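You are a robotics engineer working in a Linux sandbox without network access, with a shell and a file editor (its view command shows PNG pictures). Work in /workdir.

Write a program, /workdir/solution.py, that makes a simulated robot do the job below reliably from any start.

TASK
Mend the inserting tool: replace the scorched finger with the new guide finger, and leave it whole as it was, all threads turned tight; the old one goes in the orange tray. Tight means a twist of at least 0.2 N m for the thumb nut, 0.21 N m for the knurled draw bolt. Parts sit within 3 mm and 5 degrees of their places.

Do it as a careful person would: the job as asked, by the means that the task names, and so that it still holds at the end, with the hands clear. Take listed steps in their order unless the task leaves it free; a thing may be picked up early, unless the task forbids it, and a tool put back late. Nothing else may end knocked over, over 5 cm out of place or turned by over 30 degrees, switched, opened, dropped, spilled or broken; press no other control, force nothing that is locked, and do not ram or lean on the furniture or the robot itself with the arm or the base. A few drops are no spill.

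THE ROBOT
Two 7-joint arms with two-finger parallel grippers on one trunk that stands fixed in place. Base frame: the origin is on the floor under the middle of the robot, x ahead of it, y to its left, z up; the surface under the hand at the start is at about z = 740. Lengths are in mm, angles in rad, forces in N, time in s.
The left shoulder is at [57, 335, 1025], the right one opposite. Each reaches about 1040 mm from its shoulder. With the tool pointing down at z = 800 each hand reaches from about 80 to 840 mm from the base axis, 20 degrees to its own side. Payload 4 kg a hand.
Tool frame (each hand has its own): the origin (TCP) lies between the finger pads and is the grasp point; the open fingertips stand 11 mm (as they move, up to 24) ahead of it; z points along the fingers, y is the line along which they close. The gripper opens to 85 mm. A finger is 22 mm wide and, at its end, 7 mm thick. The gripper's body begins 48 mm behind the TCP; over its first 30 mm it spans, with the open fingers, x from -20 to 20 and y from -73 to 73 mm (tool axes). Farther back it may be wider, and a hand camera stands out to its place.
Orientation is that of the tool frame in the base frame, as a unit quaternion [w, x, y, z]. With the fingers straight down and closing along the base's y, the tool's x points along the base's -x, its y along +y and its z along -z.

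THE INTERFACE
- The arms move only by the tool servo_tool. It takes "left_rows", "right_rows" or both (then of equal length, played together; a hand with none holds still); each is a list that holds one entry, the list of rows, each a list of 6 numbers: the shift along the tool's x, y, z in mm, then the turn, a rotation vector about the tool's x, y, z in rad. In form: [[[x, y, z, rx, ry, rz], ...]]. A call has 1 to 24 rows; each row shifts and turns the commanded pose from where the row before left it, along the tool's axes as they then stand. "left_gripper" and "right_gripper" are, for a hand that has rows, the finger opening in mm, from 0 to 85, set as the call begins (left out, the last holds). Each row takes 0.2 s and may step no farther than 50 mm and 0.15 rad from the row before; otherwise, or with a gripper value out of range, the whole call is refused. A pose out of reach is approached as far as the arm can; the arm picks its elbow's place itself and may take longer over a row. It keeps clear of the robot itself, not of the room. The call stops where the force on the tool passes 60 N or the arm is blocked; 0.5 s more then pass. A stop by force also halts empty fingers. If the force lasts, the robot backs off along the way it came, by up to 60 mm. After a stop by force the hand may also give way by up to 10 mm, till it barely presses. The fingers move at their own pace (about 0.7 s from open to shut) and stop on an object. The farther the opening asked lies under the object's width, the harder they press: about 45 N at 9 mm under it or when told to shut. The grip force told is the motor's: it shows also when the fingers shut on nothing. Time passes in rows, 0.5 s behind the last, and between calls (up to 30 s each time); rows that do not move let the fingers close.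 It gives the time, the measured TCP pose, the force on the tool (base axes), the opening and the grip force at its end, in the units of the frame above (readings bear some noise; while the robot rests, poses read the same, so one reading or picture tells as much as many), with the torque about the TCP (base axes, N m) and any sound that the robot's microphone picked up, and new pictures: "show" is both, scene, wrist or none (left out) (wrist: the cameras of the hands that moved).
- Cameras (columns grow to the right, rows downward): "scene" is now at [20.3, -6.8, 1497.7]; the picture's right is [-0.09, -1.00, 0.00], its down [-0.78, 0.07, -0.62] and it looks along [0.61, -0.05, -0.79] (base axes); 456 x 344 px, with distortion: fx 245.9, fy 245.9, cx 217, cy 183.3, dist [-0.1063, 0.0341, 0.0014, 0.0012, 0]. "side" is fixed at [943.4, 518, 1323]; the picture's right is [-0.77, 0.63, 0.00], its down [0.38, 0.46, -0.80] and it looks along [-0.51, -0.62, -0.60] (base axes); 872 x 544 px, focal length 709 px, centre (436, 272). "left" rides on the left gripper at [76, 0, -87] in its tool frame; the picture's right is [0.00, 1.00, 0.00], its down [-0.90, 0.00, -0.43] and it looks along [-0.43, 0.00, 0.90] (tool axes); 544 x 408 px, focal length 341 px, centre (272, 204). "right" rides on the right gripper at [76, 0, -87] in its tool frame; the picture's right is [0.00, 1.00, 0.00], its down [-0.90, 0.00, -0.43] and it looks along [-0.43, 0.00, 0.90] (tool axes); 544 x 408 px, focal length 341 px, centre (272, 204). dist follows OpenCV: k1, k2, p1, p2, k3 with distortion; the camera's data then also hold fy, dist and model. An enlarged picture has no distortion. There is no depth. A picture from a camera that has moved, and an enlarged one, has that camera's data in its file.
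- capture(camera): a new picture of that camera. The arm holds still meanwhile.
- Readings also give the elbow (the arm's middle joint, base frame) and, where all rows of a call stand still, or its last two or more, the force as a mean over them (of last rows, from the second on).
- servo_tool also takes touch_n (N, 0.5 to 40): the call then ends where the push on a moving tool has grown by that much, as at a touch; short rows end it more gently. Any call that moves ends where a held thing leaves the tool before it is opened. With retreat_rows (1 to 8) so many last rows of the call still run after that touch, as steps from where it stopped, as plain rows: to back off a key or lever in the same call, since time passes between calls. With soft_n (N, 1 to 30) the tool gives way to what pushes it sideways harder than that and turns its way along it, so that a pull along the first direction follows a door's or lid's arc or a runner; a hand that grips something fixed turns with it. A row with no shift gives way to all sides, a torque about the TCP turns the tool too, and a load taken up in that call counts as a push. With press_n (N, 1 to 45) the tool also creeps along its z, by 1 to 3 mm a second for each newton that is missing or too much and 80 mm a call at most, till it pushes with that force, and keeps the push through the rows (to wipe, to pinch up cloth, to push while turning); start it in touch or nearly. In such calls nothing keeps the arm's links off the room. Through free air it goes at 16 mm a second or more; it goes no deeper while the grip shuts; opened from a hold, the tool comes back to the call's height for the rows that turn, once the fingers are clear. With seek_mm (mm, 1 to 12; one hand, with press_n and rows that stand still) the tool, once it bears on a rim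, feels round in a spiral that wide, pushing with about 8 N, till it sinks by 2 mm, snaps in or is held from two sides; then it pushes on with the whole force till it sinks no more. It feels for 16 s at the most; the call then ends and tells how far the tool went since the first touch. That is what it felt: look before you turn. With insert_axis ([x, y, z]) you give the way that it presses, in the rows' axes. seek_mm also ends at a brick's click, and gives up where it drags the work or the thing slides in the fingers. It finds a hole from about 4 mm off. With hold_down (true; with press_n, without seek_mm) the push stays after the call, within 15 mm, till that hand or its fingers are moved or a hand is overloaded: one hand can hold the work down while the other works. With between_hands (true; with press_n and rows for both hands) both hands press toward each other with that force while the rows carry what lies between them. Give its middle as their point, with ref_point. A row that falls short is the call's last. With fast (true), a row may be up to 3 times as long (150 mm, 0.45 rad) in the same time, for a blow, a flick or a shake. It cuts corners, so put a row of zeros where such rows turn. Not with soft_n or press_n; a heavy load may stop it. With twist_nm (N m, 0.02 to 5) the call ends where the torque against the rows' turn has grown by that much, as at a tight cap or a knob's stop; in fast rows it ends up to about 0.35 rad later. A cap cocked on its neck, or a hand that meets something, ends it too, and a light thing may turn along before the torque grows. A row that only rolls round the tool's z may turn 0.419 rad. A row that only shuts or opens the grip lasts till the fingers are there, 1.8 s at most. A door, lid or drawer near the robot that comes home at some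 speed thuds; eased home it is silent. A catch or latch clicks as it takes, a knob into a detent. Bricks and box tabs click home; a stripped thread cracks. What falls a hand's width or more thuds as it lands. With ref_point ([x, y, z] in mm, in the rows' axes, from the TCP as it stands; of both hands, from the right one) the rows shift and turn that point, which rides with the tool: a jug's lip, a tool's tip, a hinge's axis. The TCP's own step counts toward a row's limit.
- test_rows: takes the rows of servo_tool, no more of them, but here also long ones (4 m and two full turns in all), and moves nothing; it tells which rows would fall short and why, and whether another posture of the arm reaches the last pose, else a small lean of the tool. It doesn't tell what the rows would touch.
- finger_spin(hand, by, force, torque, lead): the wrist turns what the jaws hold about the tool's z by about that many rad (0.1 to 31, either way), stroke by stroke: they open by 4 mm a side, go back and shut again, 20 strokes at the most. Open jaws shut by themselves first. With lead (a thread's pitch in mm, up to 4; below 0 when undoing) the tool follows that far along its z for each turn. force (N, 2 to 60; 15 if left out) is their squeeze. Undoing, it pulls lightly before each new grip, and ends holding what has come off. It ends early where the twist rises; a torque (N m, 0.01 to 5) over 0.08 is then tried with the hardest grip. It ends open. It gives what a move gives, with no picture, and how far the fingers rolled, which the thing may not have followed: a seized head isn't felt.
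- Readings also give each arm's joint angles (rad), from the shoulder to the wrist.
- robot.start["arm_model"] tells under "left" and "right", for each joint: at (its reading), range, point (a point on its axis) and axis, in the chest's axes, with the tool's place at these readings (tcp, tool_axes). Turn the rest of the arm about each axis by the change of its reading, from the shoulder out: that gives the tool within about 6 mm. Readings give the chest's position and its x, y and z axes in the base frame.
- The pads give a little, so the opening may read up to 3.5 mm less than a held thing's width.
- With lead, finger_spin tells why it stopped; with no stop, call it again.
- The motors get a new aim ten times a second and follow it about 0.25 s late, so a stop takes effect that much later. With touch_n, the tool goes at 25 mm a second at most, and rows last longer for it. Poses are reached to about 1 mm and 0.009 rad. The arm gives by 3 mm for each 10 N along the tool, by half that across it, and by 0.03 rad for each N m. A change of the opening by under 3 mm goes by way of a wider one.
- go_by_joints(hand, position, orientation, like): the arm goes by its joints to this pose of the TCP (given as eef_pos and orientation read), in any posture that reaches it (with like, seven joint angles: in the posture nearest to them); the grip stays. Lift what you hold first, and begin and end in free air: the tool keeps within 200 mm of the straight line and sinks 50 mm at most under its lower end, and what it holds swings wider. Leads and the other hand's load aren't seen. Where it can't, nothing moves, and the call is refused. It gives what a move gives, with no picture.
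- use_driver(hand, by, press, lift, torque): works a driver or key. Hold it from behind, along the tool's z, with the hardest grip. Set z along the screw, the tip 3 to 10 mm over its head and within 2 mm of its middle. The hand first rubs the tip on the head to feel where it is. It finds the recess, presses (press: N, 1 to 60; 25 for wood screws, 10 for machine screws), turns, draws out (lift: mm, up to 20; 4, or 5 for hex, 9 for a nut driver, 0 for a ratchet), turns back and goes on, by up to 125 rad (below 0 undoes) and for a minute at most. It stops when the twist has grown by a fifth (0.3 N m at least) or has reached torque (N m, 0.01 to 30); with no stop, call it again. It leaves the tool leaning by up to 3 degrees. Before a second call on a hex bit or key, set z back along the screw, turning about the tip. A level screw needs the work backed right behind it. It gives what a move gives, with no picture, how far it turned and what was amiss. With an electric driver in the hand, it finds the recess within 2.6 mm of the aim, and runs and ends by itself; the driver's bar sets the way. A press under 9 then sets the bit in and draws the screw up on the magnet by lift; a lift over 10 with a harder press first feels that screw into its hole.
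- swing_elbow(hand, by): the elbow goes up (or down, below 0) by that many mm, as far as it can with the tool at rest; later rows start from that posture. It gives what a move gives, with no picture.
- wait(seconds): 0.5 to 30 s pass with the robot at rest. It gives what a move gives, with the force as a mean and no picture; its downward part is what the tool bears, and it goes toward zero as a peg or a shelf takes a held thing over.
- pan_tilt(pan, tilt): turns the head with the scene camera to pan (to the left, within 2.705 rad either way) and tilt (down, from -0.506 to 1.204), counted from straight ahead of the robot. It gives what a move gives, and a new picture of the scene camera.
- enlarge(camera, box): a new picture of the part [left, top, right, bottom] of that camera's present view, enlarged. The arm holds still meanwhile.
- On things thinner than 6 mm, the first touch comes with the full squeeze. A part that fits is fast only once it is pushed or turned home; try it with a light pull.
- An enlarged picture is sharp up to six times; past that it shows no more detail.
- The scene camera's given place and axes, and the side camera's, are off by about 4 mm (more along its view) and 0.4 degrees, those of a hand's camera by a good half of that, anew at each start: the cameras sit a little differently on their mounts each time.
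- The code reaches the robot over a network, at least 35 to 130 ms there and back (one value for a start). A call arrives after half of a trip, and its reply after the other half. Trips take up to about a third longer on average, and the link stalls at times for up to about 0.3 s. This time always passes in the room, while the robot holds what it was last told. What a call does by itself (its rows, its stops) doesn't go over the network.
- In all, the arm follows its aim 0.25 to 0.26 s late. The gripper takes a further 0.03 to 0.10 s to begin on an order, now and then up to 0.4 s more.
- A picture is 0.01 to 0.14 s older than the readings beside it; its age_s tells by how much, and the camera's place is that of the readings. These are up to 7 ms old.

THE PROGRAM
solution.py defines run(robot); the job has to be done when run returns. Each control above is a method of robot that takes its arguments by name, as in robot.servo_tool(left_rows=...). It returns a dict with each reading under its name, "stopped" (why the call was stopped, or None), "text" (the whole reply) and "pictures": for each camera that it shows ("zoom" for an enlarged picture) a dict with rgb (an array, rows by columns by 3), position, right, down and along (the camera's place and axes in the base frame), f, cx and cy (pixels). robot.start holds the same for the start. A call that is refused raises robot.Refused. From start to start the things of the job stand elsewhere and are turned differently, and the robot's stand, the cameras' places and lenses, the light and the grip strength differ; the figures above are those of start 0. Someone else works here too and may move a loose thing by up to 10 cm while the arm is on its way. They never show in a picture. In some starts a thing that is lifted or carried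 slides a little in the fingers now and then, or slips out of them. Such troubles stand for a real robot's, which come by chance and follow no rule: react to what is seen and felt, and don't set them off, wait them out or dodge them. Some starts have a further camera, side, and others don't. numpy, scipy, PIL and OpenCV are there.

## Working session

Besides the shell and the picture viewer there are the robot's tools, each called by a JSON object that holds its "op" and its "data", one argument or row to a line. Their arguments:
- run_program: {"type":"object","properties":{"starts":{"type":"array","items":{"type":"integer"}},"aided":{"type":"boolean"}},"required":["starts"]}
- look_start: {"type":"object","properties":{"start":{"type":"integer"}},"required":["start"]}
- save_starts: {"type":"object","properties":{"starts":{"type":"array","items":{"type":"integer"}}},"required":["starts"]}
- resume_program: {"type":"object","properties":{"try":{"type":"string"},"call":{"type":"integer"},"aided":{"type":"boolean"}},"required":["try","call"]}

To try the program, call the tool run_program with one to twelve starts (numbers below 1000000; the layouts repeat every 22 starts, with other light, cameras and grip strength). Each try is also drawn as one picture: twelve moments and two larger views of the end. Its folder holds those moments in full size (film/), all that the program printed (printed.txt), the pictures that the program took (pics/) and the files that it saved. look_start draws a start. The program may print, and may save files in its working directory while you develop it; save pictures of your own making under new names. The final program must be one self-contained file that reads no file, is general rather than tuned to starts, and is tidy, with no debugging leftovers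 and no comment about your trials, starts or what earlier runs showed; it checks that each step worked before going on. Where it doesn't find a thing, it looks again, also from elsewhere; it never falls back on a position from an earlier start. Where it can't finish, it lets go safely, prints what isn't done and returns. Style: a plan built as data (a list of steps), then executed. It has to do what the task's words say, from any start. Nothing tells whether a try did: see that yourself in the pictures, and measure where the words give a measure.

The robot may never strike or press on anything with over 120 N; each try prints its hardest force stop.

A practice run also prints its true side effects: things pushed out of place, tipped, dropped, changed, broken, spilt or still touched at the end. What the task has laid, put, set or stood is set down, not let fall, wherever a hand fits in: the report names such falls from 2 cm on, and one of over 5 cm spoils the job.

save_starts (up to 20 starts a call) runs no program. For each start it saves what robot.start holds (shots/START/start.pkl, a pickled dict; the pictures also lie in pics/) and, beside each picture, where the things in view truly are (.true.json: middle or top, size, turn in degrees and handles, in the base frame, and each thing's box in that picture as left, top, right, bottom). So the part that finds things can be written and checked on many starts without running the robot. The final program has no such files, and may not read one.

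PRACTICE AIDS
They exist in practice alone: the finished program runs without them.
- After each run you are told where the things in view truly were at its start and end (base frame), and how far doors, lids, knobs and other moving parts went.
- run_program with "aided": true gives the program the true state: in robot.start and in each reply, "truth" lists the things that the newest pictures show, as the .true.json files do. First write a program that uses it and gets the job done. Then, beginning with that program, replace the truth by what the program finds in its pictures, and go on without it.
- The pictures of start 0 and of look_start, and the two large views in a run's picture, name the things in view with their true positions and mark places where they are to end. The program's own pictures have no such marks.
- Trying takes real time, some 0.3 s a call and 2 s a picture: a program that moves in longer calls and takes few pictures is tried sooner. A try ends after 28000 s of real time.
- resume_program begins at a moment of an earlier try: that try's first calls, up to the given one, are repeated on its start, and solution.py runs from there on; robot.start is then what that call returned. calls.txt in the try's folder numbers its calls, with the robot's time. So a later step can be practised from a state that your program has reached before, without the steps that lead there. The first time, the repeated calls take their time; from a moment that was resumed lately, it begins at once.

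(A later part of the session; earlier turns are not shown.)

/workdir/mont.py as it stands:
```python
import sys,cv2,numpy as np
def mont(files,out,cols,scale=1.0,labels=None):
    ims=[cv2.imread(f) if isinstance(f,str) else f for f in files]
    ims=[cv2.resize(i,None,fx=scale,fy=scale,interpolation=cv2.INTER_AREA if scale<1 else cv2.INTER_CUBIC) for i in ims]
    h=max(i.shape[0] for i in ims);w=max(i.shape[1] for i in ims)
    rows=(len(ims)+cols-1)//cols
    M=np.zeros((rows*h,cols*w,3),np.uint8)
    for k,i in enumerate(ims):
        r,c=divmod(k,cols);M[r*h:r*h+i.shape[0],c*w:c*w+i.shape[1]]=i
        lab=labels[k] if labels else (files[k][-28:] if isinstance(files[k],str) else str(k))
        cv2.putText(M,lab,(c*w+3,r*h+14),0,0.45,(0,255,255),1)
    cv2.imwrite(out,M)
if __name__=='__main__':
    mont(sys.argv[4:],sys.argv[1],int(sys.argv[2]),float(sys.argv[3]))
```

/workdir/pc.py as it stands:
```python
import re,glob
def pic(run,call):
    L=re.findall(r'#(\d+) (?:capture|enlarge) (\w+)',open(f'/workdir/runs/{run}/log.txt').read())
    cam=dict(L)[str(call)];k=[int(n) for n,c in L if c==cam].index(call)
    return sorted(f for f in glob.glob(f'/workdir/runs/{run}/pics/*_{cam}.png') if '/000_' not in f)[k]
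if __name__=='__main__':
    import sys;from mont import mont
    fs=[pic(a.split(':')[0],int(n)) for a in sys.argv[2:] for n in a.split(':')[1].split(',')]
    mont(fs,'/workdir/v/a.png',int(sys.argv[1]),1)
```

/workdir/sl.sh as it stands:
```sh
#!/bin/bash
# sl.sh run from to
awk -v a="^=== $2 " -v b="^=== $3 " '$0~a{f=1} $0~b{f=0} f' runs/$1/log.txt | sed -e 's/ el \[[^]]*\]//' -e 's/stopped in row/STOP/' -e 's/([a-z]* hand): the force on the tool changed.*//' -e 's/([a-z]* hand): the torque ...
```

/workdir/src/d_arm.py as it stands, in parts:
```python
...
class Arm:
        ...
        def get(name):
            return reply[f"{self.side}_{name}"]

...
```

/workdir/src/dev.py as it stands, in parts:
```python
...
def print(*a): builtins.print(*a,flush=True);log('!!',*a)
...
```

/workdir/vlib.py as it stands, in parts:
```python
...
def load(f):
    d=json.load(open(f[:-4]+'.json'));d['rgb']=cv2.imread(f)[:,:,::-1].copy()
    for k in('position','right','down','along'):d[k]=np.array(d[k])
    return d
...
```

View /workdir/v/a.png

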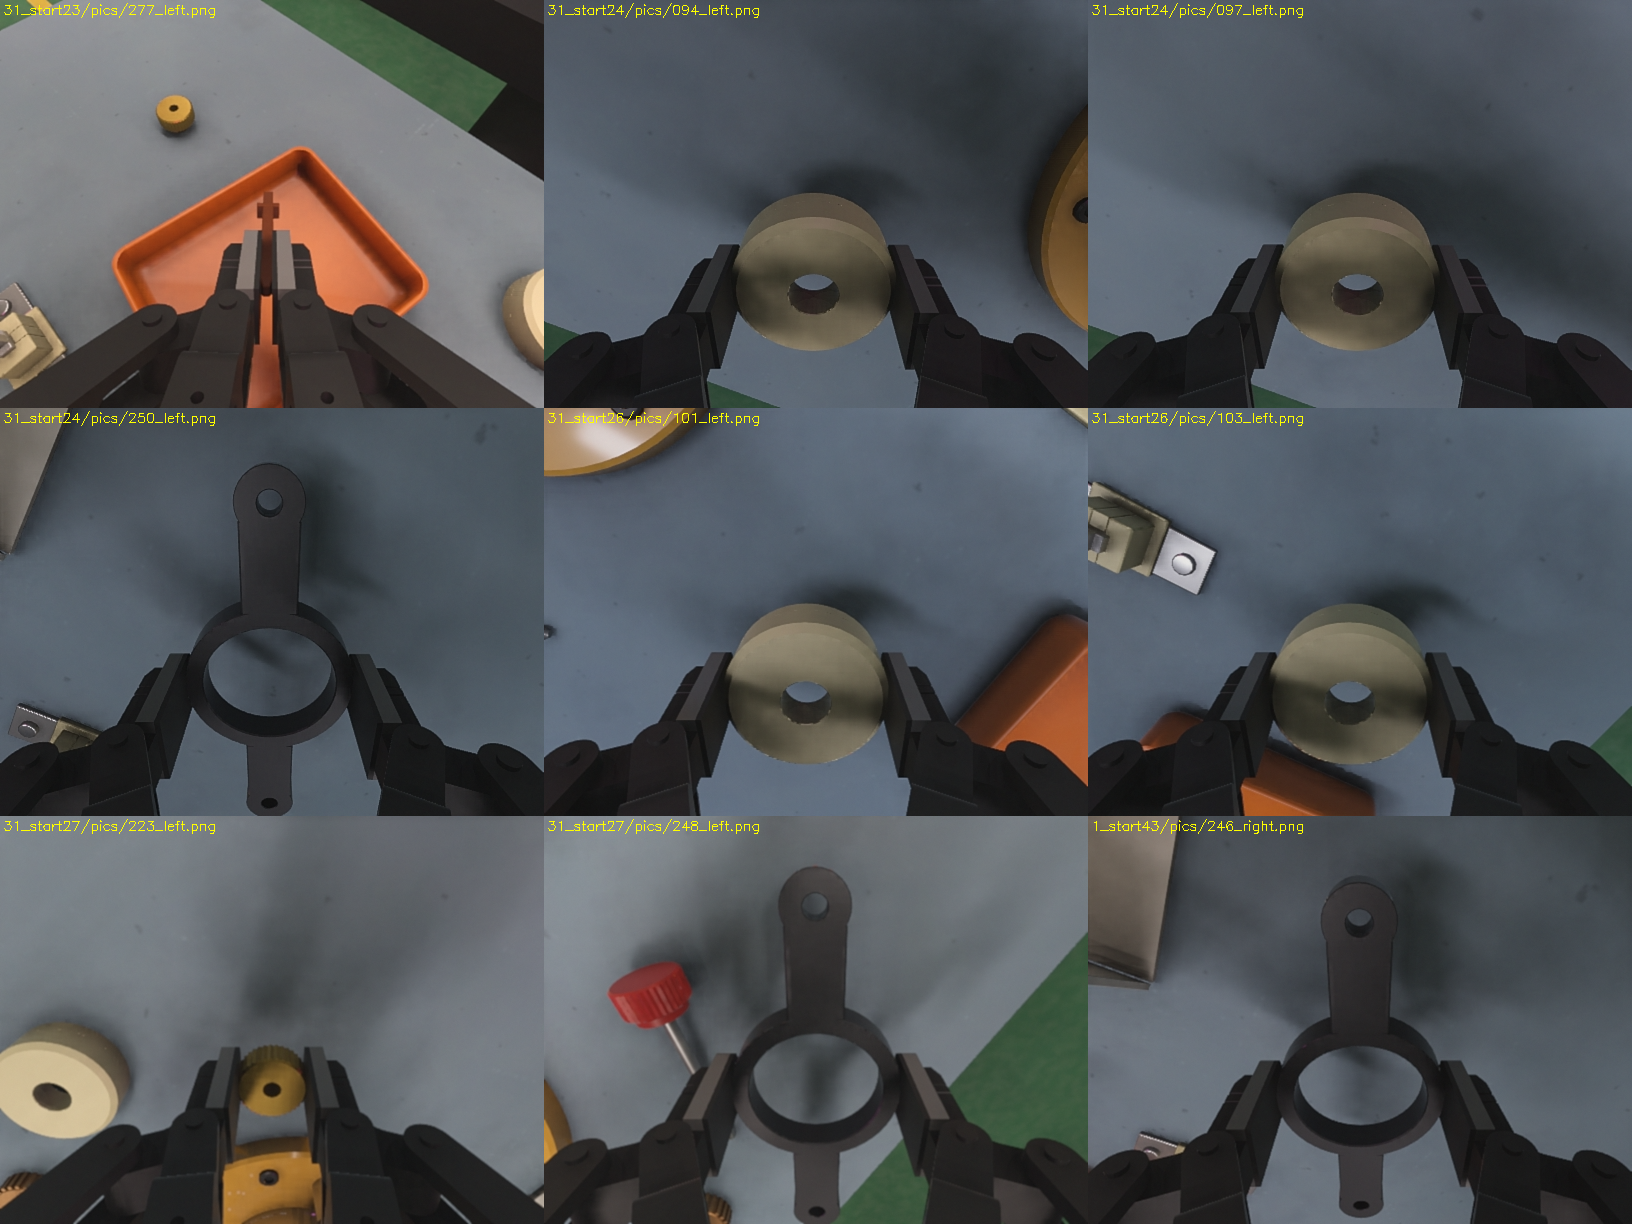

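```bash
cd /workdir && ./sl.sh 031_start26 6 8 200 | tail -32; echo; ./sl.sh 031_start27 10 11 220
```

```text
  #136 [301.6] l rows=14: [665.2  23.3 822.5] lean [ 0.  -0.3] y-167 F [0.  0.2 0.5] T 0.02 op 32.8 0 j7 2.1
  #137 [302.5] l rows=1 gripp=0.0: [665.3  23.  822.7] lean [ 0.1 -0.5] y-167 F [ 0.3 -0.5 -0.2] T -0.01 op 25.9 41 j7 2.1
  #138 [307.4] l rows=13: [666.7  24.7 823.6] lean [ 0.2 -0.3] y97 F [ 1.8  3.  -0.1] T 0.01 op 25.9 40 j7 -1.9
  #139 [308.9] l rows=3 touch=6: [666.7  24.7 823.6] lean [ 0.  -0.3] y97 F [3.  1.3 0. ] T 0.04 op 25.9 41 j7 -1.9 STOP 3 
  #140 [309.8] l rows=1 gripp=33.0: [665.3  22.7 823.5] lean [ 0.  -0.3] y97 F [1.1 0.5 0.1] T -0.02 op 32.4 0 j7 -1.9
  #141 [315.1] l rows=14: [666.4  23.1 823.8] lean [ 0.  -0.1] y-167 F [-0.2  0.1  0.5] T 0.01 op 32.4 0 j7 2.2
  #142 [316.0] l rows=1 gripp=0.0: [666.4  23.1 823.9] lean [ 0.  -0.1] y-167 F [-0.2  0.3 -0.2] T -0.01 op 25.2 41 j7 2.2
  #143 [321.0] l rows=13: [666.8  23.7 824.6] lean [-0.2 -0. ] y97 F [-0.9  3.4  3. ] T 0.0 op 25.2 41 j7 -1.8
  #144 [322.5] l rows=3 touch=6: [666.7  23.7 824.6] lean [ 0.1 -0.1] y97 F [ 1.4  1.3 -0.5] T 0.0 op 25.2 40 j7 -1.8 STOP 3 
  #145 [323.4] l rows=1 gripp=33.0: [666.7  22.6 824.4] lean [-0.4  0.1] y96 F [0.4 0.9 0.2] T 0.02 op 33.1 0 j7 -1.8
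  #146 [328.5] l rows=14: [664.3  22.3 825.1] lean [0.1 0.4] y-167 F [0.5 0.1 0.3] T 0.02 op 33.1 0 j7 2.2
  #147 [329.5] l rows=2: [666.4  23.1 825.2] lean [-0.   0.3] y-167 F [-0.1  0.   0.5] T 0.0 op 33.1 0 j7 2.2
  #148 [330.6] l rows=1 gripp=0.0: [666.3  23.2 824.9] lean [-0.1 -0.2] y-167 F [ 0.1 -0.1  0.1] T -0.01 op 25.6 41 j7 2.2
  #149 [335.6] l rows=13: [666.7  23.4 825.1] lean [-0.1  0.1] y97 F [-0.4  2.2  3.1] T -0.01 op 25.6 41 j7 -1.8
  #150 [336.8] l rows=3 touch=6: [667.2  22.4 829.5] lean [0.2 0. ] y96 F [ 1.1 -0.9 -0.4] T 0.0 op 25.6 41 j7 -1.8
=== 7 set_aside ['first nut'] call 150 t=336.8
> choose first nut cost 2.6 left gripyaw 0 tilt 0 off [ 0.   0.1 30.1] to [612.5 -46.3 739.1] yaw -45 tilt 0 posture [45.5  1.3 -2.3] [64.4  1.2 -0.9] 0.0s
  #151 [337.8] l rows=1: [667.7  22.9 848.6] lean [0.1 0.1] y96 F [-0.7  0.3 -0.9] T 0.0 op 25.6 40 j7 -1.8
  #152 [341.4] l rows=15: [612.1 -47.7 805.2] lean [-0.2 -0. ] y7 F [-0.2  0.  -0.4] T 0.03 op 0.1 30 j7 -0.4
!! the first nut slipped out of the hand; trying again
  #153 capture side None
> recover first nut lost TRUE-belief [-17.9   4.7 -33.6] at [594.0, -43.0, 750.0] yaw -32.0 (belief -45) tilt 3
  #154 [342.6] l rows=1 gripp=33.0: [612.1 -47.7 805.3] lean [-0.2 -0. ] y7 F [ 0.  -0.2 -0.3] T 0.05 op 32.9 0 j7 -0.4
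  #155 [343.9] l rows=3: [614.3 -46.3 838. ] lean [-0.1 -0. ] y7 F [ 0.5  0.5 -0.5] T 0.0 op 32.9 0 j7 -0.4
  #156 [345.5] l rows=5 gripp=85.0: [594.6 -41.3 864.3] lean [ 0. -0.] y-20 F [-0.2  0.2 -0.1] T -0.01 op 84.9 0 j7 0.0
  #157 capture left None
> fit ['NUT'] score 0.83 support 0.59 [592.8 -42.5 739.1] moved [ 0.6 -0.  -0. ]
> fit ['NUT'] score 0.83 support 0.63 [592.8 -42.5 739.1] moved [-1.9 -0.   0. ]
> fit ['NUT'] score 0.83 support 0.63 [592.8 -42.5 739.1] moved [ 0.6 -2.5 -0. ]
> fit ['NUT'] score 0.75 support 0.34 [589.2 -40.6 739.1] moved [-0.5  1.8  0. ]
> fit ['NUT'] score 0.83 support 0.65 [592.8 -42.5 739.1] moved [0.6 2.4 0. ]
> located first nut [592.8 -42.5 739.1] TRUE-belief [1.2 0.5 0.4] at [594.0, -42.0, 748.0] yaw -33.0 (belief -45) tilt 0

=== 10 set_aside ['clamp ring'] call 190 t=464.1
> choose clamp ring cost 4.0 left gripyaw 180 tilt 0 off [ 0.   0.  22.3] to [488.9  77.5 739. ] yaw 75 tilt 0 posture [28.2  1.4  1.9] [235.5   0.7   0.9] 0.2s
  #191 capture side None
> take clamp ring tool TRUE-belief [0.3 0.6 1. ] at [711.0, 67.0, 784.0] yaw -135.0 (belief 45) tilt 0
  #192 [466.5] l rows=2: [769.3 318.9 876. ] lean [ 1.2 -2.6] y64 F [-0.3  0.6 -0.3] T 0.02 op 33.1 0 j7 -1.0
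  #193 [471.9] l rows=24 gripp=74.0: [714.8  85.5 877.4] lean [ 0.2 -0.1] y-120 F [-0.1  0.1  0.5] T 0.01 op 73.9 0 j7 1.8
  #194 [473.4] l rows=4 gripp=74.0: [710.4  66.  833.8] lean [-0.   0.1] y-135 F [1.  0.4 0.4] T -0.02 op 73.9 0 j7 2.0
  #195 [475.4] l rows=7 touch=5: [710.2  66.7 799.3] lean [-0.   0.1] y-135 F [-0.2 -0.4 -0.2] T 0.02 op 73.9 0 j7 2.0
  #196 [477.0] l rows=1 gripp=0.0: [710.2  66.7 799.6] lean [0.1 0. ] y-135 F [-0.3 -0.2  1.2] T -0.03 op 58.6 40 j7 2.0
  #197 [480.0] l rows=14 touch=8: [709.3  66.6 852.6] lean [ 0.3 -0. ] y-135 F [-3.4  2.3  6.6] T 0.09 op 15.8 40 j7 2.0 STOP 13 (left hand): the held thing left the tool; the commanded pose is now the measured one
!! the clamp ring slipped out of the hand; trying again
  #198 capture side None
> recover clamp ring lost TRUE-belief [  1.5   0.3 -51. ] at [711.0, 67.0, 785.0] yaw -135.0 (belief 45) tilt 2
  #199 [482.1] l rows=1 gripp=74.0: [709.   66.2 852.8] lean [0.2 0.2] y-135 F [-0.4  0.1  0.3] T -0.02 op 73.9 0 j7 2.0
  #200 [483.3] l rows=3: [709.8  66.7 882.7] lean [0.2 0.1] y-135 F [ 0.2  1.  -0.5] T -0.01 op 73.9 0 j7 2.0
> choose clamp ring cost 4.0 left gripyaw 180 tilt 0 off [ 0.   0.  22.3] to [488.9  77.5 739. ] yaw 75 tilt 0 posture [28.2  1.4  1.9] [235.5   0.7   0.9] 0.3s
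  #201 capture side None
> take clamp ring tool TRUE-belief [ 0.3 -0.4  1. ] at [711.0, 66.0, 784.0] yaw -135.0 (belief 45) tilt 0
  #202 [484.7] l rows=3 gripp=74.0: [710.3  66.7 830.7] lean [-0.3  0.2] y-135 F [0.  1.  0.5] T -0.03 op 73.9 0 j7 2.0
  #203 [486.8] l rows=7 touch=5: [710.7  66.3 796.8] lean [-0.3  0.2] y-135 F [-0.1 -0.3  0. ] T 0.02 op 73.9 0 j7 2.0
  #204 [488.5] l rows=1 gripp=0.0: [710.7  66.3 797.1] lean [-0.3  0.1] y-135 F [-0.4 -0.1  0.1] T 0.01 op 58.5 39 j7 2.0
  #205 [491.9] l rows=14 touch=8: [710.8  66.6 865.6] lean [-0.3  0.1] y-135 F [ 0.   0.1 -1.8] T -0.01 op 58.5 40 j7 2.0
> taken clamp ring TRUE-belief [0.2 0.3 0.5] at [711.0, 67.0, 852.0] yaw -135.0 (belief 45) tilt 0
> choose clamp ring cost 3.9 left gripyaw 180 tilt 0 off [-0.1 -0.  20.1] to [488.9  77.5 739. ] yaw 75 tilt 0 posture [15.6  1.6  1.9] [235.    0.7   0.9] 0.1s
  #206 [495.5] l rows=14: [488.7  77.8 792.5] lean [-0.2 -0.1] y-105 F [ 0.  -0.3 -1.8] T 0.01 op 58.5 39 j7 1.5
  #207 capture left None
!! the place for the clamp ring is not as it was; choosing anew
> choose clamp ring cost 21.1 left gripyaw 180 tilt 0 off [-0.1 -0.  20.1] to [ 548.9 -222.5  739. ] yaw 165 tilt 0 posture [231.5   0.8   0.9] [-3.2  1.6 -0.6] 0.0s
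  #208 [496.6] l rows=1: [488.2  78.4 807.6] lean [-0.2 -0.1] y-105 F [ 1.1  0.  -1.5] T -0.01 op 58.5 40 j7 1.5
  #209 [501.1] l rows=15: [ 547.9 -221.   797.7] lean [ 0.6 -0.8] y-16 F [ 0.9 -0.7 -1.5] T -0.03 op 58.5 40 j7 -0.6 left hand out of reach, approached as far as the arm can: row 14 (row 14: joint 4 at its end (1 is at t
Traceback (most recent call last):
  File "solution.py", line 1499, in run
    try:getattr(w,skill)(*names)
        ~~~~~~~~~~~~~~~~^^^^^^^^
  File "solution.py", line 1315, in set_aside
    self.persist(thing, attempt)
    ~~~~~~~~~~~~^^^^^^^^^^^^^^^^
  File "solution.py", line 1158, in persist
    if attempt():
       ~~~~~~~^^
  File "solution.py", line 1312, in attempt
    self.put_down(self.table_goals, "table")
    ~~~~~~~~~~~~~^^^^^^^^^^^^^^^^^^^^^^^^^^^
  File "solution.py", line 1083, in put_down
    self.travel(hand + self.HOVER * UP, R)
    ~~~~~~~~~~~^^^^^^^^^^^^^^^^^^^^^^^^^^^
  File "solution.py", line 836, in travel
    raise Trouble(f"the {arm.side} hand did not get to {np.round(p)}: {arm.stopped}")
<run_path>.Trouble: the left hand did not get to [ 549. -222.  794.]: out of reach

!! FAILED step 10 set_aside ['clamp ring'] call 209: Trouble the left hand did not get to [ 549. -222.  794.]: out of reach
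```

```bash
cd /workdir && ./sl.sh 031_start42 14 15 220 | grep -v "^> fit" | head -30; grep -E "^  #27[4-6] " runs/031_start42/log.txt; echo; ./sl.sh 031_start43 15 16 200 | head -36
```

```text
=== 14 fit ['clamp ring'] call 263 t=577.9
> choose clamp ring cost 2.7 left gripyaw 180 tilt 0 off [ 0.   0.  22.3] to [704.3  99.2 777.5] yaw 90 tilt 0 posture [138.8   1.   -0.2] [45.4  1.3  1.1] 0.1s
  #264 [582.8] r rows=20 gripp=85.0: [ 249.9 -557.2 1098.1] lean [0.1 0.2] y-50 F [ 0.5 -0.8 -1. ] T -0.04 op 85.4 0 j7 -0.0
  #265 [585.8] l rows=12 gripp=85.0: [657.4 356.4 941.2] lean [-0.1 -0.3] y-20 F [ 0.5 -0.9 -0.2] T 0.01 op 85.3 0 j7 0.1
  #266 capture left None
> located clamp ring [652.2 357.8 739.5] TRUE-belief [0.8 1.2 0.5] at [653.0, 359.0, 746.0] yaw 0.0 (belief 180) tilt 0
> choose clamp ring cost 0.2 left gripyaw 180 tilt 0 off [ 0.   0.  22.3] to [704.3  99.2 777.5] yaw 90 tilt 0 posture [140.5   1.   -0.2] [45.4  1.3  1.1] 0.1s
  #267 capture side None
> take clamp ring table TRUE-belief [0.8 1.2 0.5] at [653.0, 359.0, 746.0] yaw 0.0 (belief 180) tilt 0
  #268 [587.7] l rows=5 gripp=74.0: [650.8 358.  799.5] lean [-0.1 -0.3] y-0 F [-0.4 -0.1  0.7] T -0.01 op 74.0 0 j7 -0.3
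  #269 [588.6] l rows=2: [651.7 357.9 799. ] lean [-0.1 -0.3] y-0 F [0.7 0.3 0.8] T 0.02 op 74.0 0 j7 -0.3
  #270 [590.8] l rows=8 touch=5: [652.9 357.6 763.1] lean [-0.1  0.2] y-0 F [-0.1 -1.   0.5] T 0.0 op 74.0 0 j7 -0.4
  #271 [591.8] l rows=2: [652.3 358.9 762.4] lean [-0.1  0.2] y-0 F [-0.4  0.1  0.7] T 0.03 op 74.0 0 j7 -0.4
  #272 [592.7] l rows=2: [652.5 357.8 762.5] lean [-0.1  0.2] y-0 F [-0.8 -0.1 -0.3] T 0.01 op 74.0 0 j7 -0.4
  #273 [594.4] l rows=1 gripp=0.0: [652.5 358.2 762.8] lean [-0.1  0.2] y-0 F [-0.1  0.1  0.4] T 0.02 op 59.0 36 j7 -0.4
  #274 [595.6] l rows=3 touch=8: [652.5 358.3 777.9] lean [ 0.1 -0.2] y-0 F [ 0.   0.2 -1.6] T 0.03 op 59.0 37 j7 -0.3
> taken clamp ring TRUE-belief [ 0.8 -0.2  0.4] at [653.0, 358.0, 761.0] yaw 0.0 (belief 180) tilt 0
  #275 [597.4] l rows=4: [650.3 358.5 867.5] lean [ 0.1 -0.3] y-0 F [ 0.5  0.2 -2.7] T 0.02 op 59.0 37 j7 -0.3
  #276 [600.6] l rows=13: [696.  139.7 868.3] lean [ 0.3 -0.1] y-76 F [ 0.2 -0.5 -2.2] T 0.01 op 59.0 37 j7 0.6 left hand out of reach, approached as far as the arm can: row 11 (row 11: joint 1 at its end (1 is at the sh
Traceback (most recent call last):
  File "solution.py", line 1499, in run
    try:getattr(w,skill)(*names)
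        ~~~~~~~~~~~~~~~~^^^^^^^^
  File "solution.py", line 1363, in fit
    self.persist(thing, attempt)
    ~~~~~~~~~~~~^^^^^^^^^^^^^^^^
  File "solution.py", line 1158, in persist
    if attempt():
       ~~~~~~~^^
  File "solution.py", line 1355, in attempt
  #274 [595.6] l rows=3 touch=8: [652.5 358.3 777.9] lean [ 0.1 -0.2] y-0 F [ 0.   0.2 -1.6] T 0.03 op 59.0 37 j7 -0.3 el [ 397  456 1245]

=== 15 fit ['second nut'] call 271 t=565.3
> choose second nut cost 0.3 right gripyaw 45 tilt 0 off [ 0.   0.  30.1] to [ 712.8 -404.8  794.9] yaw 4 tilt 0 posture [43.5  1.3 -0.1] [68.9  1.3 -0.8] 0.2s
  #272 [566.5] r rows=1: [ 650.1 -403.1  864.7] lean [-5.  0.] y-0 F [ 0.1  0.1 -0.4] T 0.01 op 74.1 0 j7 0.0
  #273 [568.0] r rows=4 gripp=85.0: [ 706.4 -516.8  863.8] lean [-0.1  0.1] y0 F [0.1 1.  0.5] T -0.04 op 84.6 0 j7 0.2
  #274 capture right None
> fit ['NUT'] score 0.82 support 0.62 [ 726.1 -513.6  738.9] moved [0.5 0.1 0. ]
> fit ['NUT'] score 0.82 support 0.65 [ 726.1 -513.5  738.9] moved [-1.9  0.1  0. ]
> fit ['NUT'] score 0.82 support 0.64 [ 726.1 -513.5  738.9] moved [ 0.6 -2.4  0. ]
> fit ['NUT'] score 0.82 support 0.65 [ 726.1 -513.5  738.9] moved [ 3.   0.1 -0. ]
> fit ['NUT'] score 0.82 support 0.64 [ 726.1 -513.5  738.9] moved [0.5 2.6 0. ]
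> located second nut [ 726.1 -513.5  738.9] TRUE-belief [-0.1 -0.5  0.6] at [726.0, -514.0, 748.0] yaw -6.0 (belief -45) tilt 0
> choose second nut cost 0.3 right gripyaw 45 tilt 0 off [ 0.   0.  30.1] to [ 712.8 -404.8  794.9] yaw 4 tilt 0 posture [42.1  1.3 -0.1] [68.9  1.3 -0.8] 0.2s
  #275 capture side None
> take second nut table TRUE-belief [-0.1 -0.5  0.6] at [726.0, -514.0, 748.0] yaw -6.0 (belief -45) tilt 0
  #276 [569.5] r rows=3 gripp=33.0: [ 726.9 -512.5  804.1] lean [0.1 0. ] y0 F [0.7 0.3 0.8] T -0.02 op 32.8 0 j7 0.2
  #277 [570.5] r rows=2: [ 726.6 -513.6  803.8] lean [0.2 0. ] y0 F [-0.8  0.  -0.3] T -0.01 op 32.8 0 j7 0.2
  #278 [572.0] r rows=7 touch=5: [ 724.7 -514.5  788.1] lean [ 0.2 -0.1] y-0 F [1.6 0.  0.4] T -0.03 op 32.8 0 j7 0.2 STOP 5 
  #279 [573.2] r rows=3: [ 724.9 -514.5  822.8] lean [0.2 0. ] y0 F [-0.4 -0.4  0.3] T -0.01 op 32.8 0 j7 0.2
!! the hand met something over the second nut; trying again
  #280 capture side None
> recover second nut table TRUE-belief [-0.1 -0.5  0.6] at [726.0, -514.0, 748.0] yaw -6.0 (belief -45) tilt 0
> choose second nut cost 0.3 right gripyaw 45 tilt 0 off [ 0.   0.  30.1] to [ 712.8 -404.8  794.9] yaw 4 tilt 0 posture [42.1  1.3 -0.1] [68.9  1.3 -0.8] 0.2s
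  #281 [574.6] r rows=3 gripp=85.0: [ 708.7 -513.8  865. ] lean [-0.2  0.2] y-0 F [-1.2 -0.3 -0.3] T 0.02 op 85.2 0 j7 0.2
  #282 capture right None
> fit ['NUT'] score 0.81 support 0.67 [ 726.  -513.8  738.9] moved [ 0.5 -0.2  0. ]
> fit ['NUT'] score 0.81 support 0.65 [ 726.  -513.8  738.9] moved [-2.  -0.2  0. ]
> fit ['NUT'] score 0.81 support 0.67 [ 726.  -513.8  738.9] moved [ 0.5 -2.7  0. ]
> fit ['NUT'] score 0.81 support 0.67 [ 726.  -513.8  738.9] moved [ 3.  -0.3  0. ]
> fit ['NUT'] score 0.81 support 0.69 [ 726.  -513.8  738.9] moved [0.5 2.3 0. ]
> located second nut [ 726.  -513.8  738.9] TRUE-belief [-0.  -0.2  0.6] at [726.0, -514.0, 748.0] yaw -6.0 (belief -45) tilt 0
> choose second nut cost 0.3 right gripyaw 45 tilt 0 off [ 0.   0.  30.1] to [ 712.8 -404.8  794.9] yaw 4 tilt 0 posture [42.2  1.3 -0.1] [68.9  1.3 -0.8] 0.2s
  #283 capture side None
> take second nut table TRUE-belief [-0.  -0.2  0.6] at [726.0, -514.0, 748.0] yaw -6.0 (belief -45) tilt 0
  #284 [576.3] r rows=3 gripp=33.0: [ 726.  -513.2  803.6] lean [0.  0.1] y-0 F [ 0.   0.3 -0.7] T -0.01 op 32.4 0 j7 0.2
  #285 [577.2] r rows=2: [ 725.8 -513.5  803.8] lean [0.  0.1] y-0 F [ 0.   0.2 -0.1] T 0.0 op 32.4 0 j7 0.2
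  #286 [579.0] r rows=7 touch=5: [ 726.2 -513.3  785.2] lean [0.  0.1] y-0 F [-0.1  0.9 -1.2] T -0.03 op 32.4 0 j7 0.2 STOP 6 
```

```bash
cd /workdir && grep -E "^  #(278|286) " runs/031_start43/log.txt; grep -E "^  #276 " runs/031_start42/log.txt | cut -c150-; for c in 270 273 275; do :; done; awk '{for(i=1;i<=NF;i++) if($i=="el"){print $1,$3,$(i+1),$(i+2),$(i+3),$(i+4)}}' runs/031_start42/log.txt | awk 'NR%6==0' | tr '\n' ';'; python3 pc.py 2 031_start43:274,282; python3 mont.py v/b.png 2 1 $(python3 -c "from pc import *;print(pic('031_start43',274),pic('031_start43',275))") runs/031_start43/film/11*.png
```

```text
  #278 [572.0] r rows=7 touch=5: [ 724.7 -514.5  788.1] lean [ 0.2 -0.1] y-0 F [1.6 0.  0.4] T -0.03 op 32.8 0 j7 0.2 el [ 429 -455 1186] stopped in row 5 (right hand): the force on the tool changed by as much as was asked; the commanded pose now l
  #286 [579.0] r rows=7 touch=5: [ 726.2 -513.3  785.2] lean [0.  0.1] y-0 F [-0.1  0.9 -1.2] T -0.03 op 32.4 0 j7 0.2 el [ 429 -453 1182] stopped in row 6 (right hand): the force on the tool changed by as much as was asked; the commanded pose now l
reach, approached as far as the arm can: row 11 (row 11: joint 1 at its end (1 is at the shou
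#8 l [ 416 241 1227];#19 l [ 432 254 1205];#25 l [ 447 286 1183];#31 l [ 390 130 1191];#37 l [ 390 131 1191];#43 l [ 447 279 1186];#49 l [ 395 144 1200];#56 l [ 438 349 1210];#63 l [ 439 266 1194];#70 l [ 396 163 1215];#77 l [ 313 62 1227];#84 l [ 398 160 1212];#91 l [ 440 263 1196];#97 l [ 400 115 1150];#103 l [ 440 208 1153];#109 l [ 400 118 1155];#115 l [ 443 213 1150];#121 l [ 444 215 1149];#127 l [ 443 213 1157];#133 l [ 400 116 1150];#139 l [ 396 115 1155];#146 l [ 368 77 1164];#152 l [ 397 132 1186];#158 l [ 452 340 1183];#164 l [ 398 127 1178];#170 l [ 395 129 1183];#176 l [ 397 142 1196];#182 l [ 394 140 1192];#188 l [ 450 338 1181];#195 l [ 411 159 1189];#202 l [ 403 162 1204];#208 l [ 400 170 1214];#215 l [ 376 146 1235];#225 l [ 366 150 1250];#232 l [ 215 -60 1043];#241 r [ 351 -156 1276];#250 r [ 415 -244 1233];#256 r [ 412 -143 1168];#262 r [ 416 -148 1167];#270 l [ 404 459 1232];#276 l [ 467 351 1128];
```

View /workdir/v/b.png

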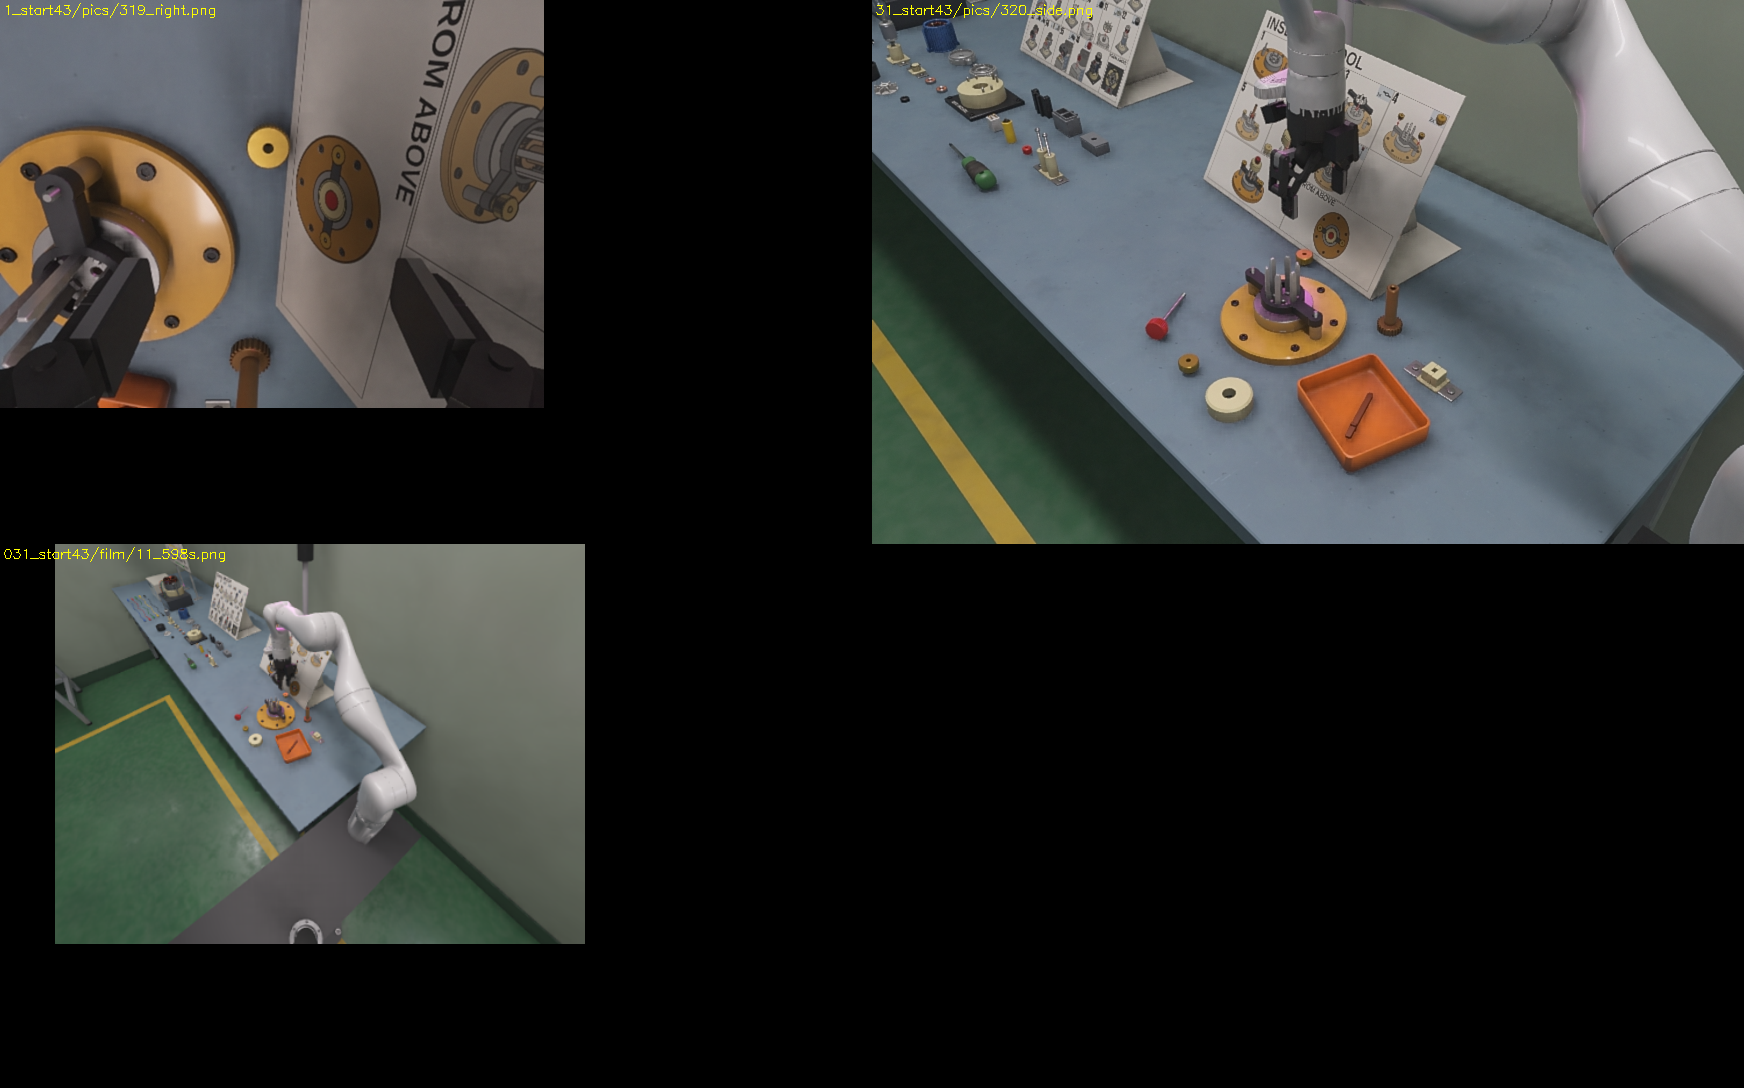

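```bash
cd /workdir && ls runs/031_start43/pics/*side.png | tr '\n' ' '; python3 mont.py v/b.png 3 0.6 $(ls runs/031_start43/pics/*side.png | head -12); cat runs/031_start43/pics/000_side.json | head -c 600; grep -c . runs/031_start43/calls.txt
```

```text
runs/031_start43/pics/000_side.png runs/031_start43/pics/069_side.png runs/031_start43/pics/085_side.png runs/031_start43/pics/099_side.png runs/031_start43/pics/237_side.png runs/031_start43/pics/263_side.png runs/031_start43/pics/280_side.png runs/031_start43/pics/295_side.png runs/031_start43/pics/320_side.png runs/031_start43/pics/325_side.png runs/031_start43/pics/328_side.png runs/031_start43/pics/333_side.png runs/031_start43/pics/336_side.png runs/031_start43/pics/340_side.png runs/031_start43/pics/343_side.png runs/031_start43/pics/347_side.png runs/031_start43/pics/350_side.png runs/031_start43/pics/355_side.png {"position": [77.8, 93.7, 1420.5], "right": [-0.6883, -0.7255, 0.0], "down": [-0.4458, 0.423, -0.7889], "along": [0.5723, -0.543, -0.6145], "f": 747.3, "cx": 436.0, "cy": 272.0, "age_s": 0.108}309
```

View /workdir/v/b.png

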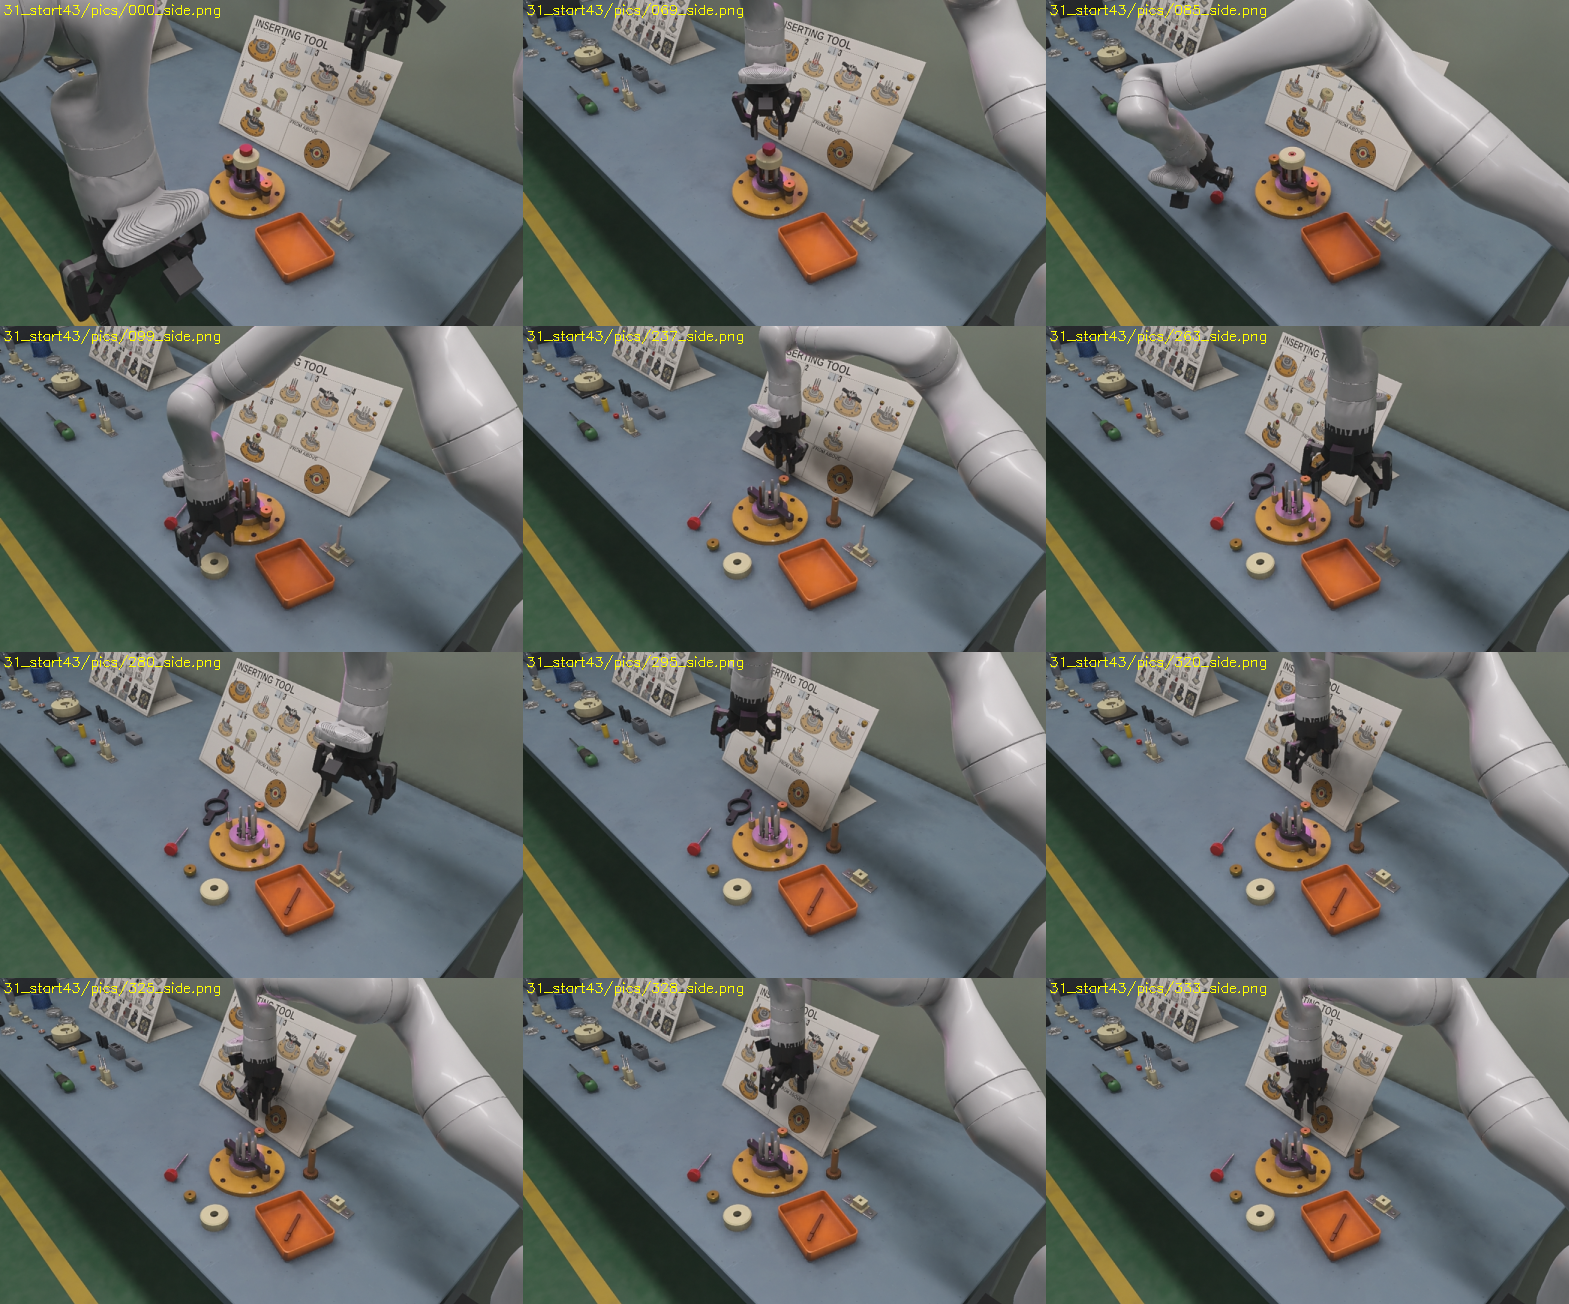

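```bash
cd /workdir && ./sl.sh 031_start43 10 12 150 | grep -v "^> fit"; python3 mont.py v/b.png 3 1 runs/031_start43/pics/{246,250,257,259,262}_right.png; for r in 23 24 26 27 29 41 42 43; do python3 - <<E
import json,glob
for f in glob.glob('/workdir/shots/%d/pics/*.true.json'%($r%22)):
    for t in json.load(open(f))['things']:
        if 'inserting tool leaflet' in t['name']:print($r,t['centre'],t['yaw'],t.get('size'));raise SystemExit
E
done
```

```text
=== 10 set_aside ['clamp ring'] call 196 t=437.4
> choose clamp ring cost 3.9 right gripyaw 0 tilt 5 off [ 1.4  0.  22.2] to [ 403.1 -597.9  738.9] yaw -60 tilt 0 posture [106.    1.2   0.1] [271.4  
  #197 capture side None
> take clamp ring tool TRUE-belief [-0.8 -0.5  1.1] at [650.0, -405.0, 784.0] yaw 180.0 (belief -0) tilt 0
  #198 [438.8] r rows=2: [ 723.  -518.5  879.4] lean [0.2 0.3] y90 F [-0.3 -0.8  0.4] T -0.05 op 33.3 0 j7 1.7
  #199 [442.4] r rows=15 gripp=74.0: [ 651.6 -403.9  833. ] lean [-5.2 -0.2] y-0 F [ 0.5 -0.1 -0.5] T 0.0 op 74.2 0 j7 -0.1
  #200 [443.3] r rows=2: [ 652.2 -404.6  832.9] lean [-5.2 -0.2] y-0 F [-0.2 -1.1  0. ] T -0.02 op 74.2 0 j7 -0.1
  #201 [445.3] r rows=7 touch=5: [ 652.3 -404.8  798.6] lean [-5.3 -0.2] y-0 F [0.  0.8 0.1] T -0.02 op 74.2 0 j7 -0.1
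  #202 [447.0] r rows=1 gripp=0.0: [ 652.2 -404.4  798.6] lean [-5.  0.] y-0 F [-0.1  0.   0.1] T -0.01 op 58.7 38 j7 -0.1
  #203 [450.3] r rows=14 touch=8: [ 652.6 -404.2  867.6] lean [-4.9  0.1] y-0 F [ 0.1  0.  -1.4] T 0.0 op 58.7 39 j7 -0.1
> taken clamp ring TRUE-belief [-1.3  0.2  1.1] at [650.0, -404.0, 853.0] yaw 180.0 (belief -0) tilt 0
> choose clamp ring cost 3.8 right gripyaw 0 tilt 5 off [ 1.4  0.  21.7] to [ 403.1 -597.9  738.9] yaw -60 tilt 0 posture [93.4  1.3  0.1] [271.2   0.
  #204 [454.8] r rows=18: [ 404.2 -599.6  796.8] lean [-2.7  4.3] y-60 F [ 0.1 -0.6 -1.4] T -0.03 op 58.7 38 j7 -0.6
  #205 capture right None
!! the place for the clamp ring is not as it was; choosing anew
> choose clamp ring cost 14.9 right gripyaw 0 tilt 5 off [ 1.4  0.  21.7] to [ 803.1 -437.9  738.9] yaw 120 tilt 0 posture [265.3   0.8   0.8] [ 0.4  
  #206 [456.4] r rows=2: [ 403.2 -599.2  841.9] lean [-2.7  4.3] y-60 F [-0.6  0.1 -2.5] T 0.0 op 58.7 38 j7 -0.6
  #207 [461.8] r rows=24: [ 794.3 -441.1  840.6] lean [ 4.  -4.6] y116 F [ 0.5  0.4 -1.6] T -0.02 op 58.7 38 j7 2.0
  #208 [463.3] r rows=4: [ 801.1 -437.6  795.4] lean [ 2.7 -4.4] y120 F [ 0.8  1.1 -1.7] T 0.0 op 58.7 38 j7 2.2
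  #209 capture right None
> lower TRUE-belief [ 0.2 -0.2  1.3] at [802.0, -439.0, 781.0] yaw -60.0 (belief 120) tilt 0
  #210 [465.5] r rows=7 touch=3: [ 801.6 -437.5  766.6] lean [ 2.6 -4.4] y120 F [ 0.9  0.1 -0.8] T 0.01 op 58.7 39 j7 2.2
  #211 [467.4] r rows=7 touch=3: [ 802.2 -438.2  760.5] lean [ 2.6 -4.4] y120 F [-1.  -0.3 -0.7] T -0.03 op 58.7 39 j7 2.2 STOP 7 
> height -0.1
  #212 [468.5] r rows=1 gripp=74.0: [ 802.6 -437.4  760.5] lean [ 2.5 -4.5] y120 F [ 0.1 -0.3 -0.1] T -0.02 op 73.7 0 j7 2.2
  #213 [469.9] r rows=3: [ 802.  -437.8  795.8] lean [ 4.1 -4.5] y120 F [0.2 0.1 0.2] T 0.0 op 73.7 0 j7 2.1
> released clamp ring TRUE-belief [ 0.1 -0.6  1.1] at [803.0, -440.0, 746.0] yaw -60.0 (belief 120) tilt 0
=== 11 find_scorched [] call 213 t=469.9
  #214 [470.8] r rows=1: [ 802.  -437.7  823.9] lean [ 5.1 -4.7] y119 F [-0.1  0.2 -1.8] T 0.03 op 73.7 0 j7 2.1
  #215 [474.7] r rows=17 gripp=85.0: [ 629.5 -404.9  905.9] lean [-0.1 -0.1] y0 F [0.7 0.2 0.4] T 0.02 op 84.6 0 j7 -0.1
  #216 capture right None
  #217 [478.2] r rows=14 gripp=85.0: [ 655.6 -383.2  905.8] lean [0.2 0.1] y-100 F [ 0.2 -0.4  0.9] T -0.01 op 84.6 0 j7 -1.7
  #218 capture right None
23 [776.0, 27.0, 873.0] -78.0 [420.0, 193.0, 265.0]
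24 [722.0, 699.0, 873.0] -96.0 [420.0, 193.0, 265.0]
27 [870.0, -103.0, 873.0] -145.0 [420.0, 193.0, 265.0]
43 [710.0, -649.0, 873.0] -175.0 [420.0, 193.0, 265.0]
```

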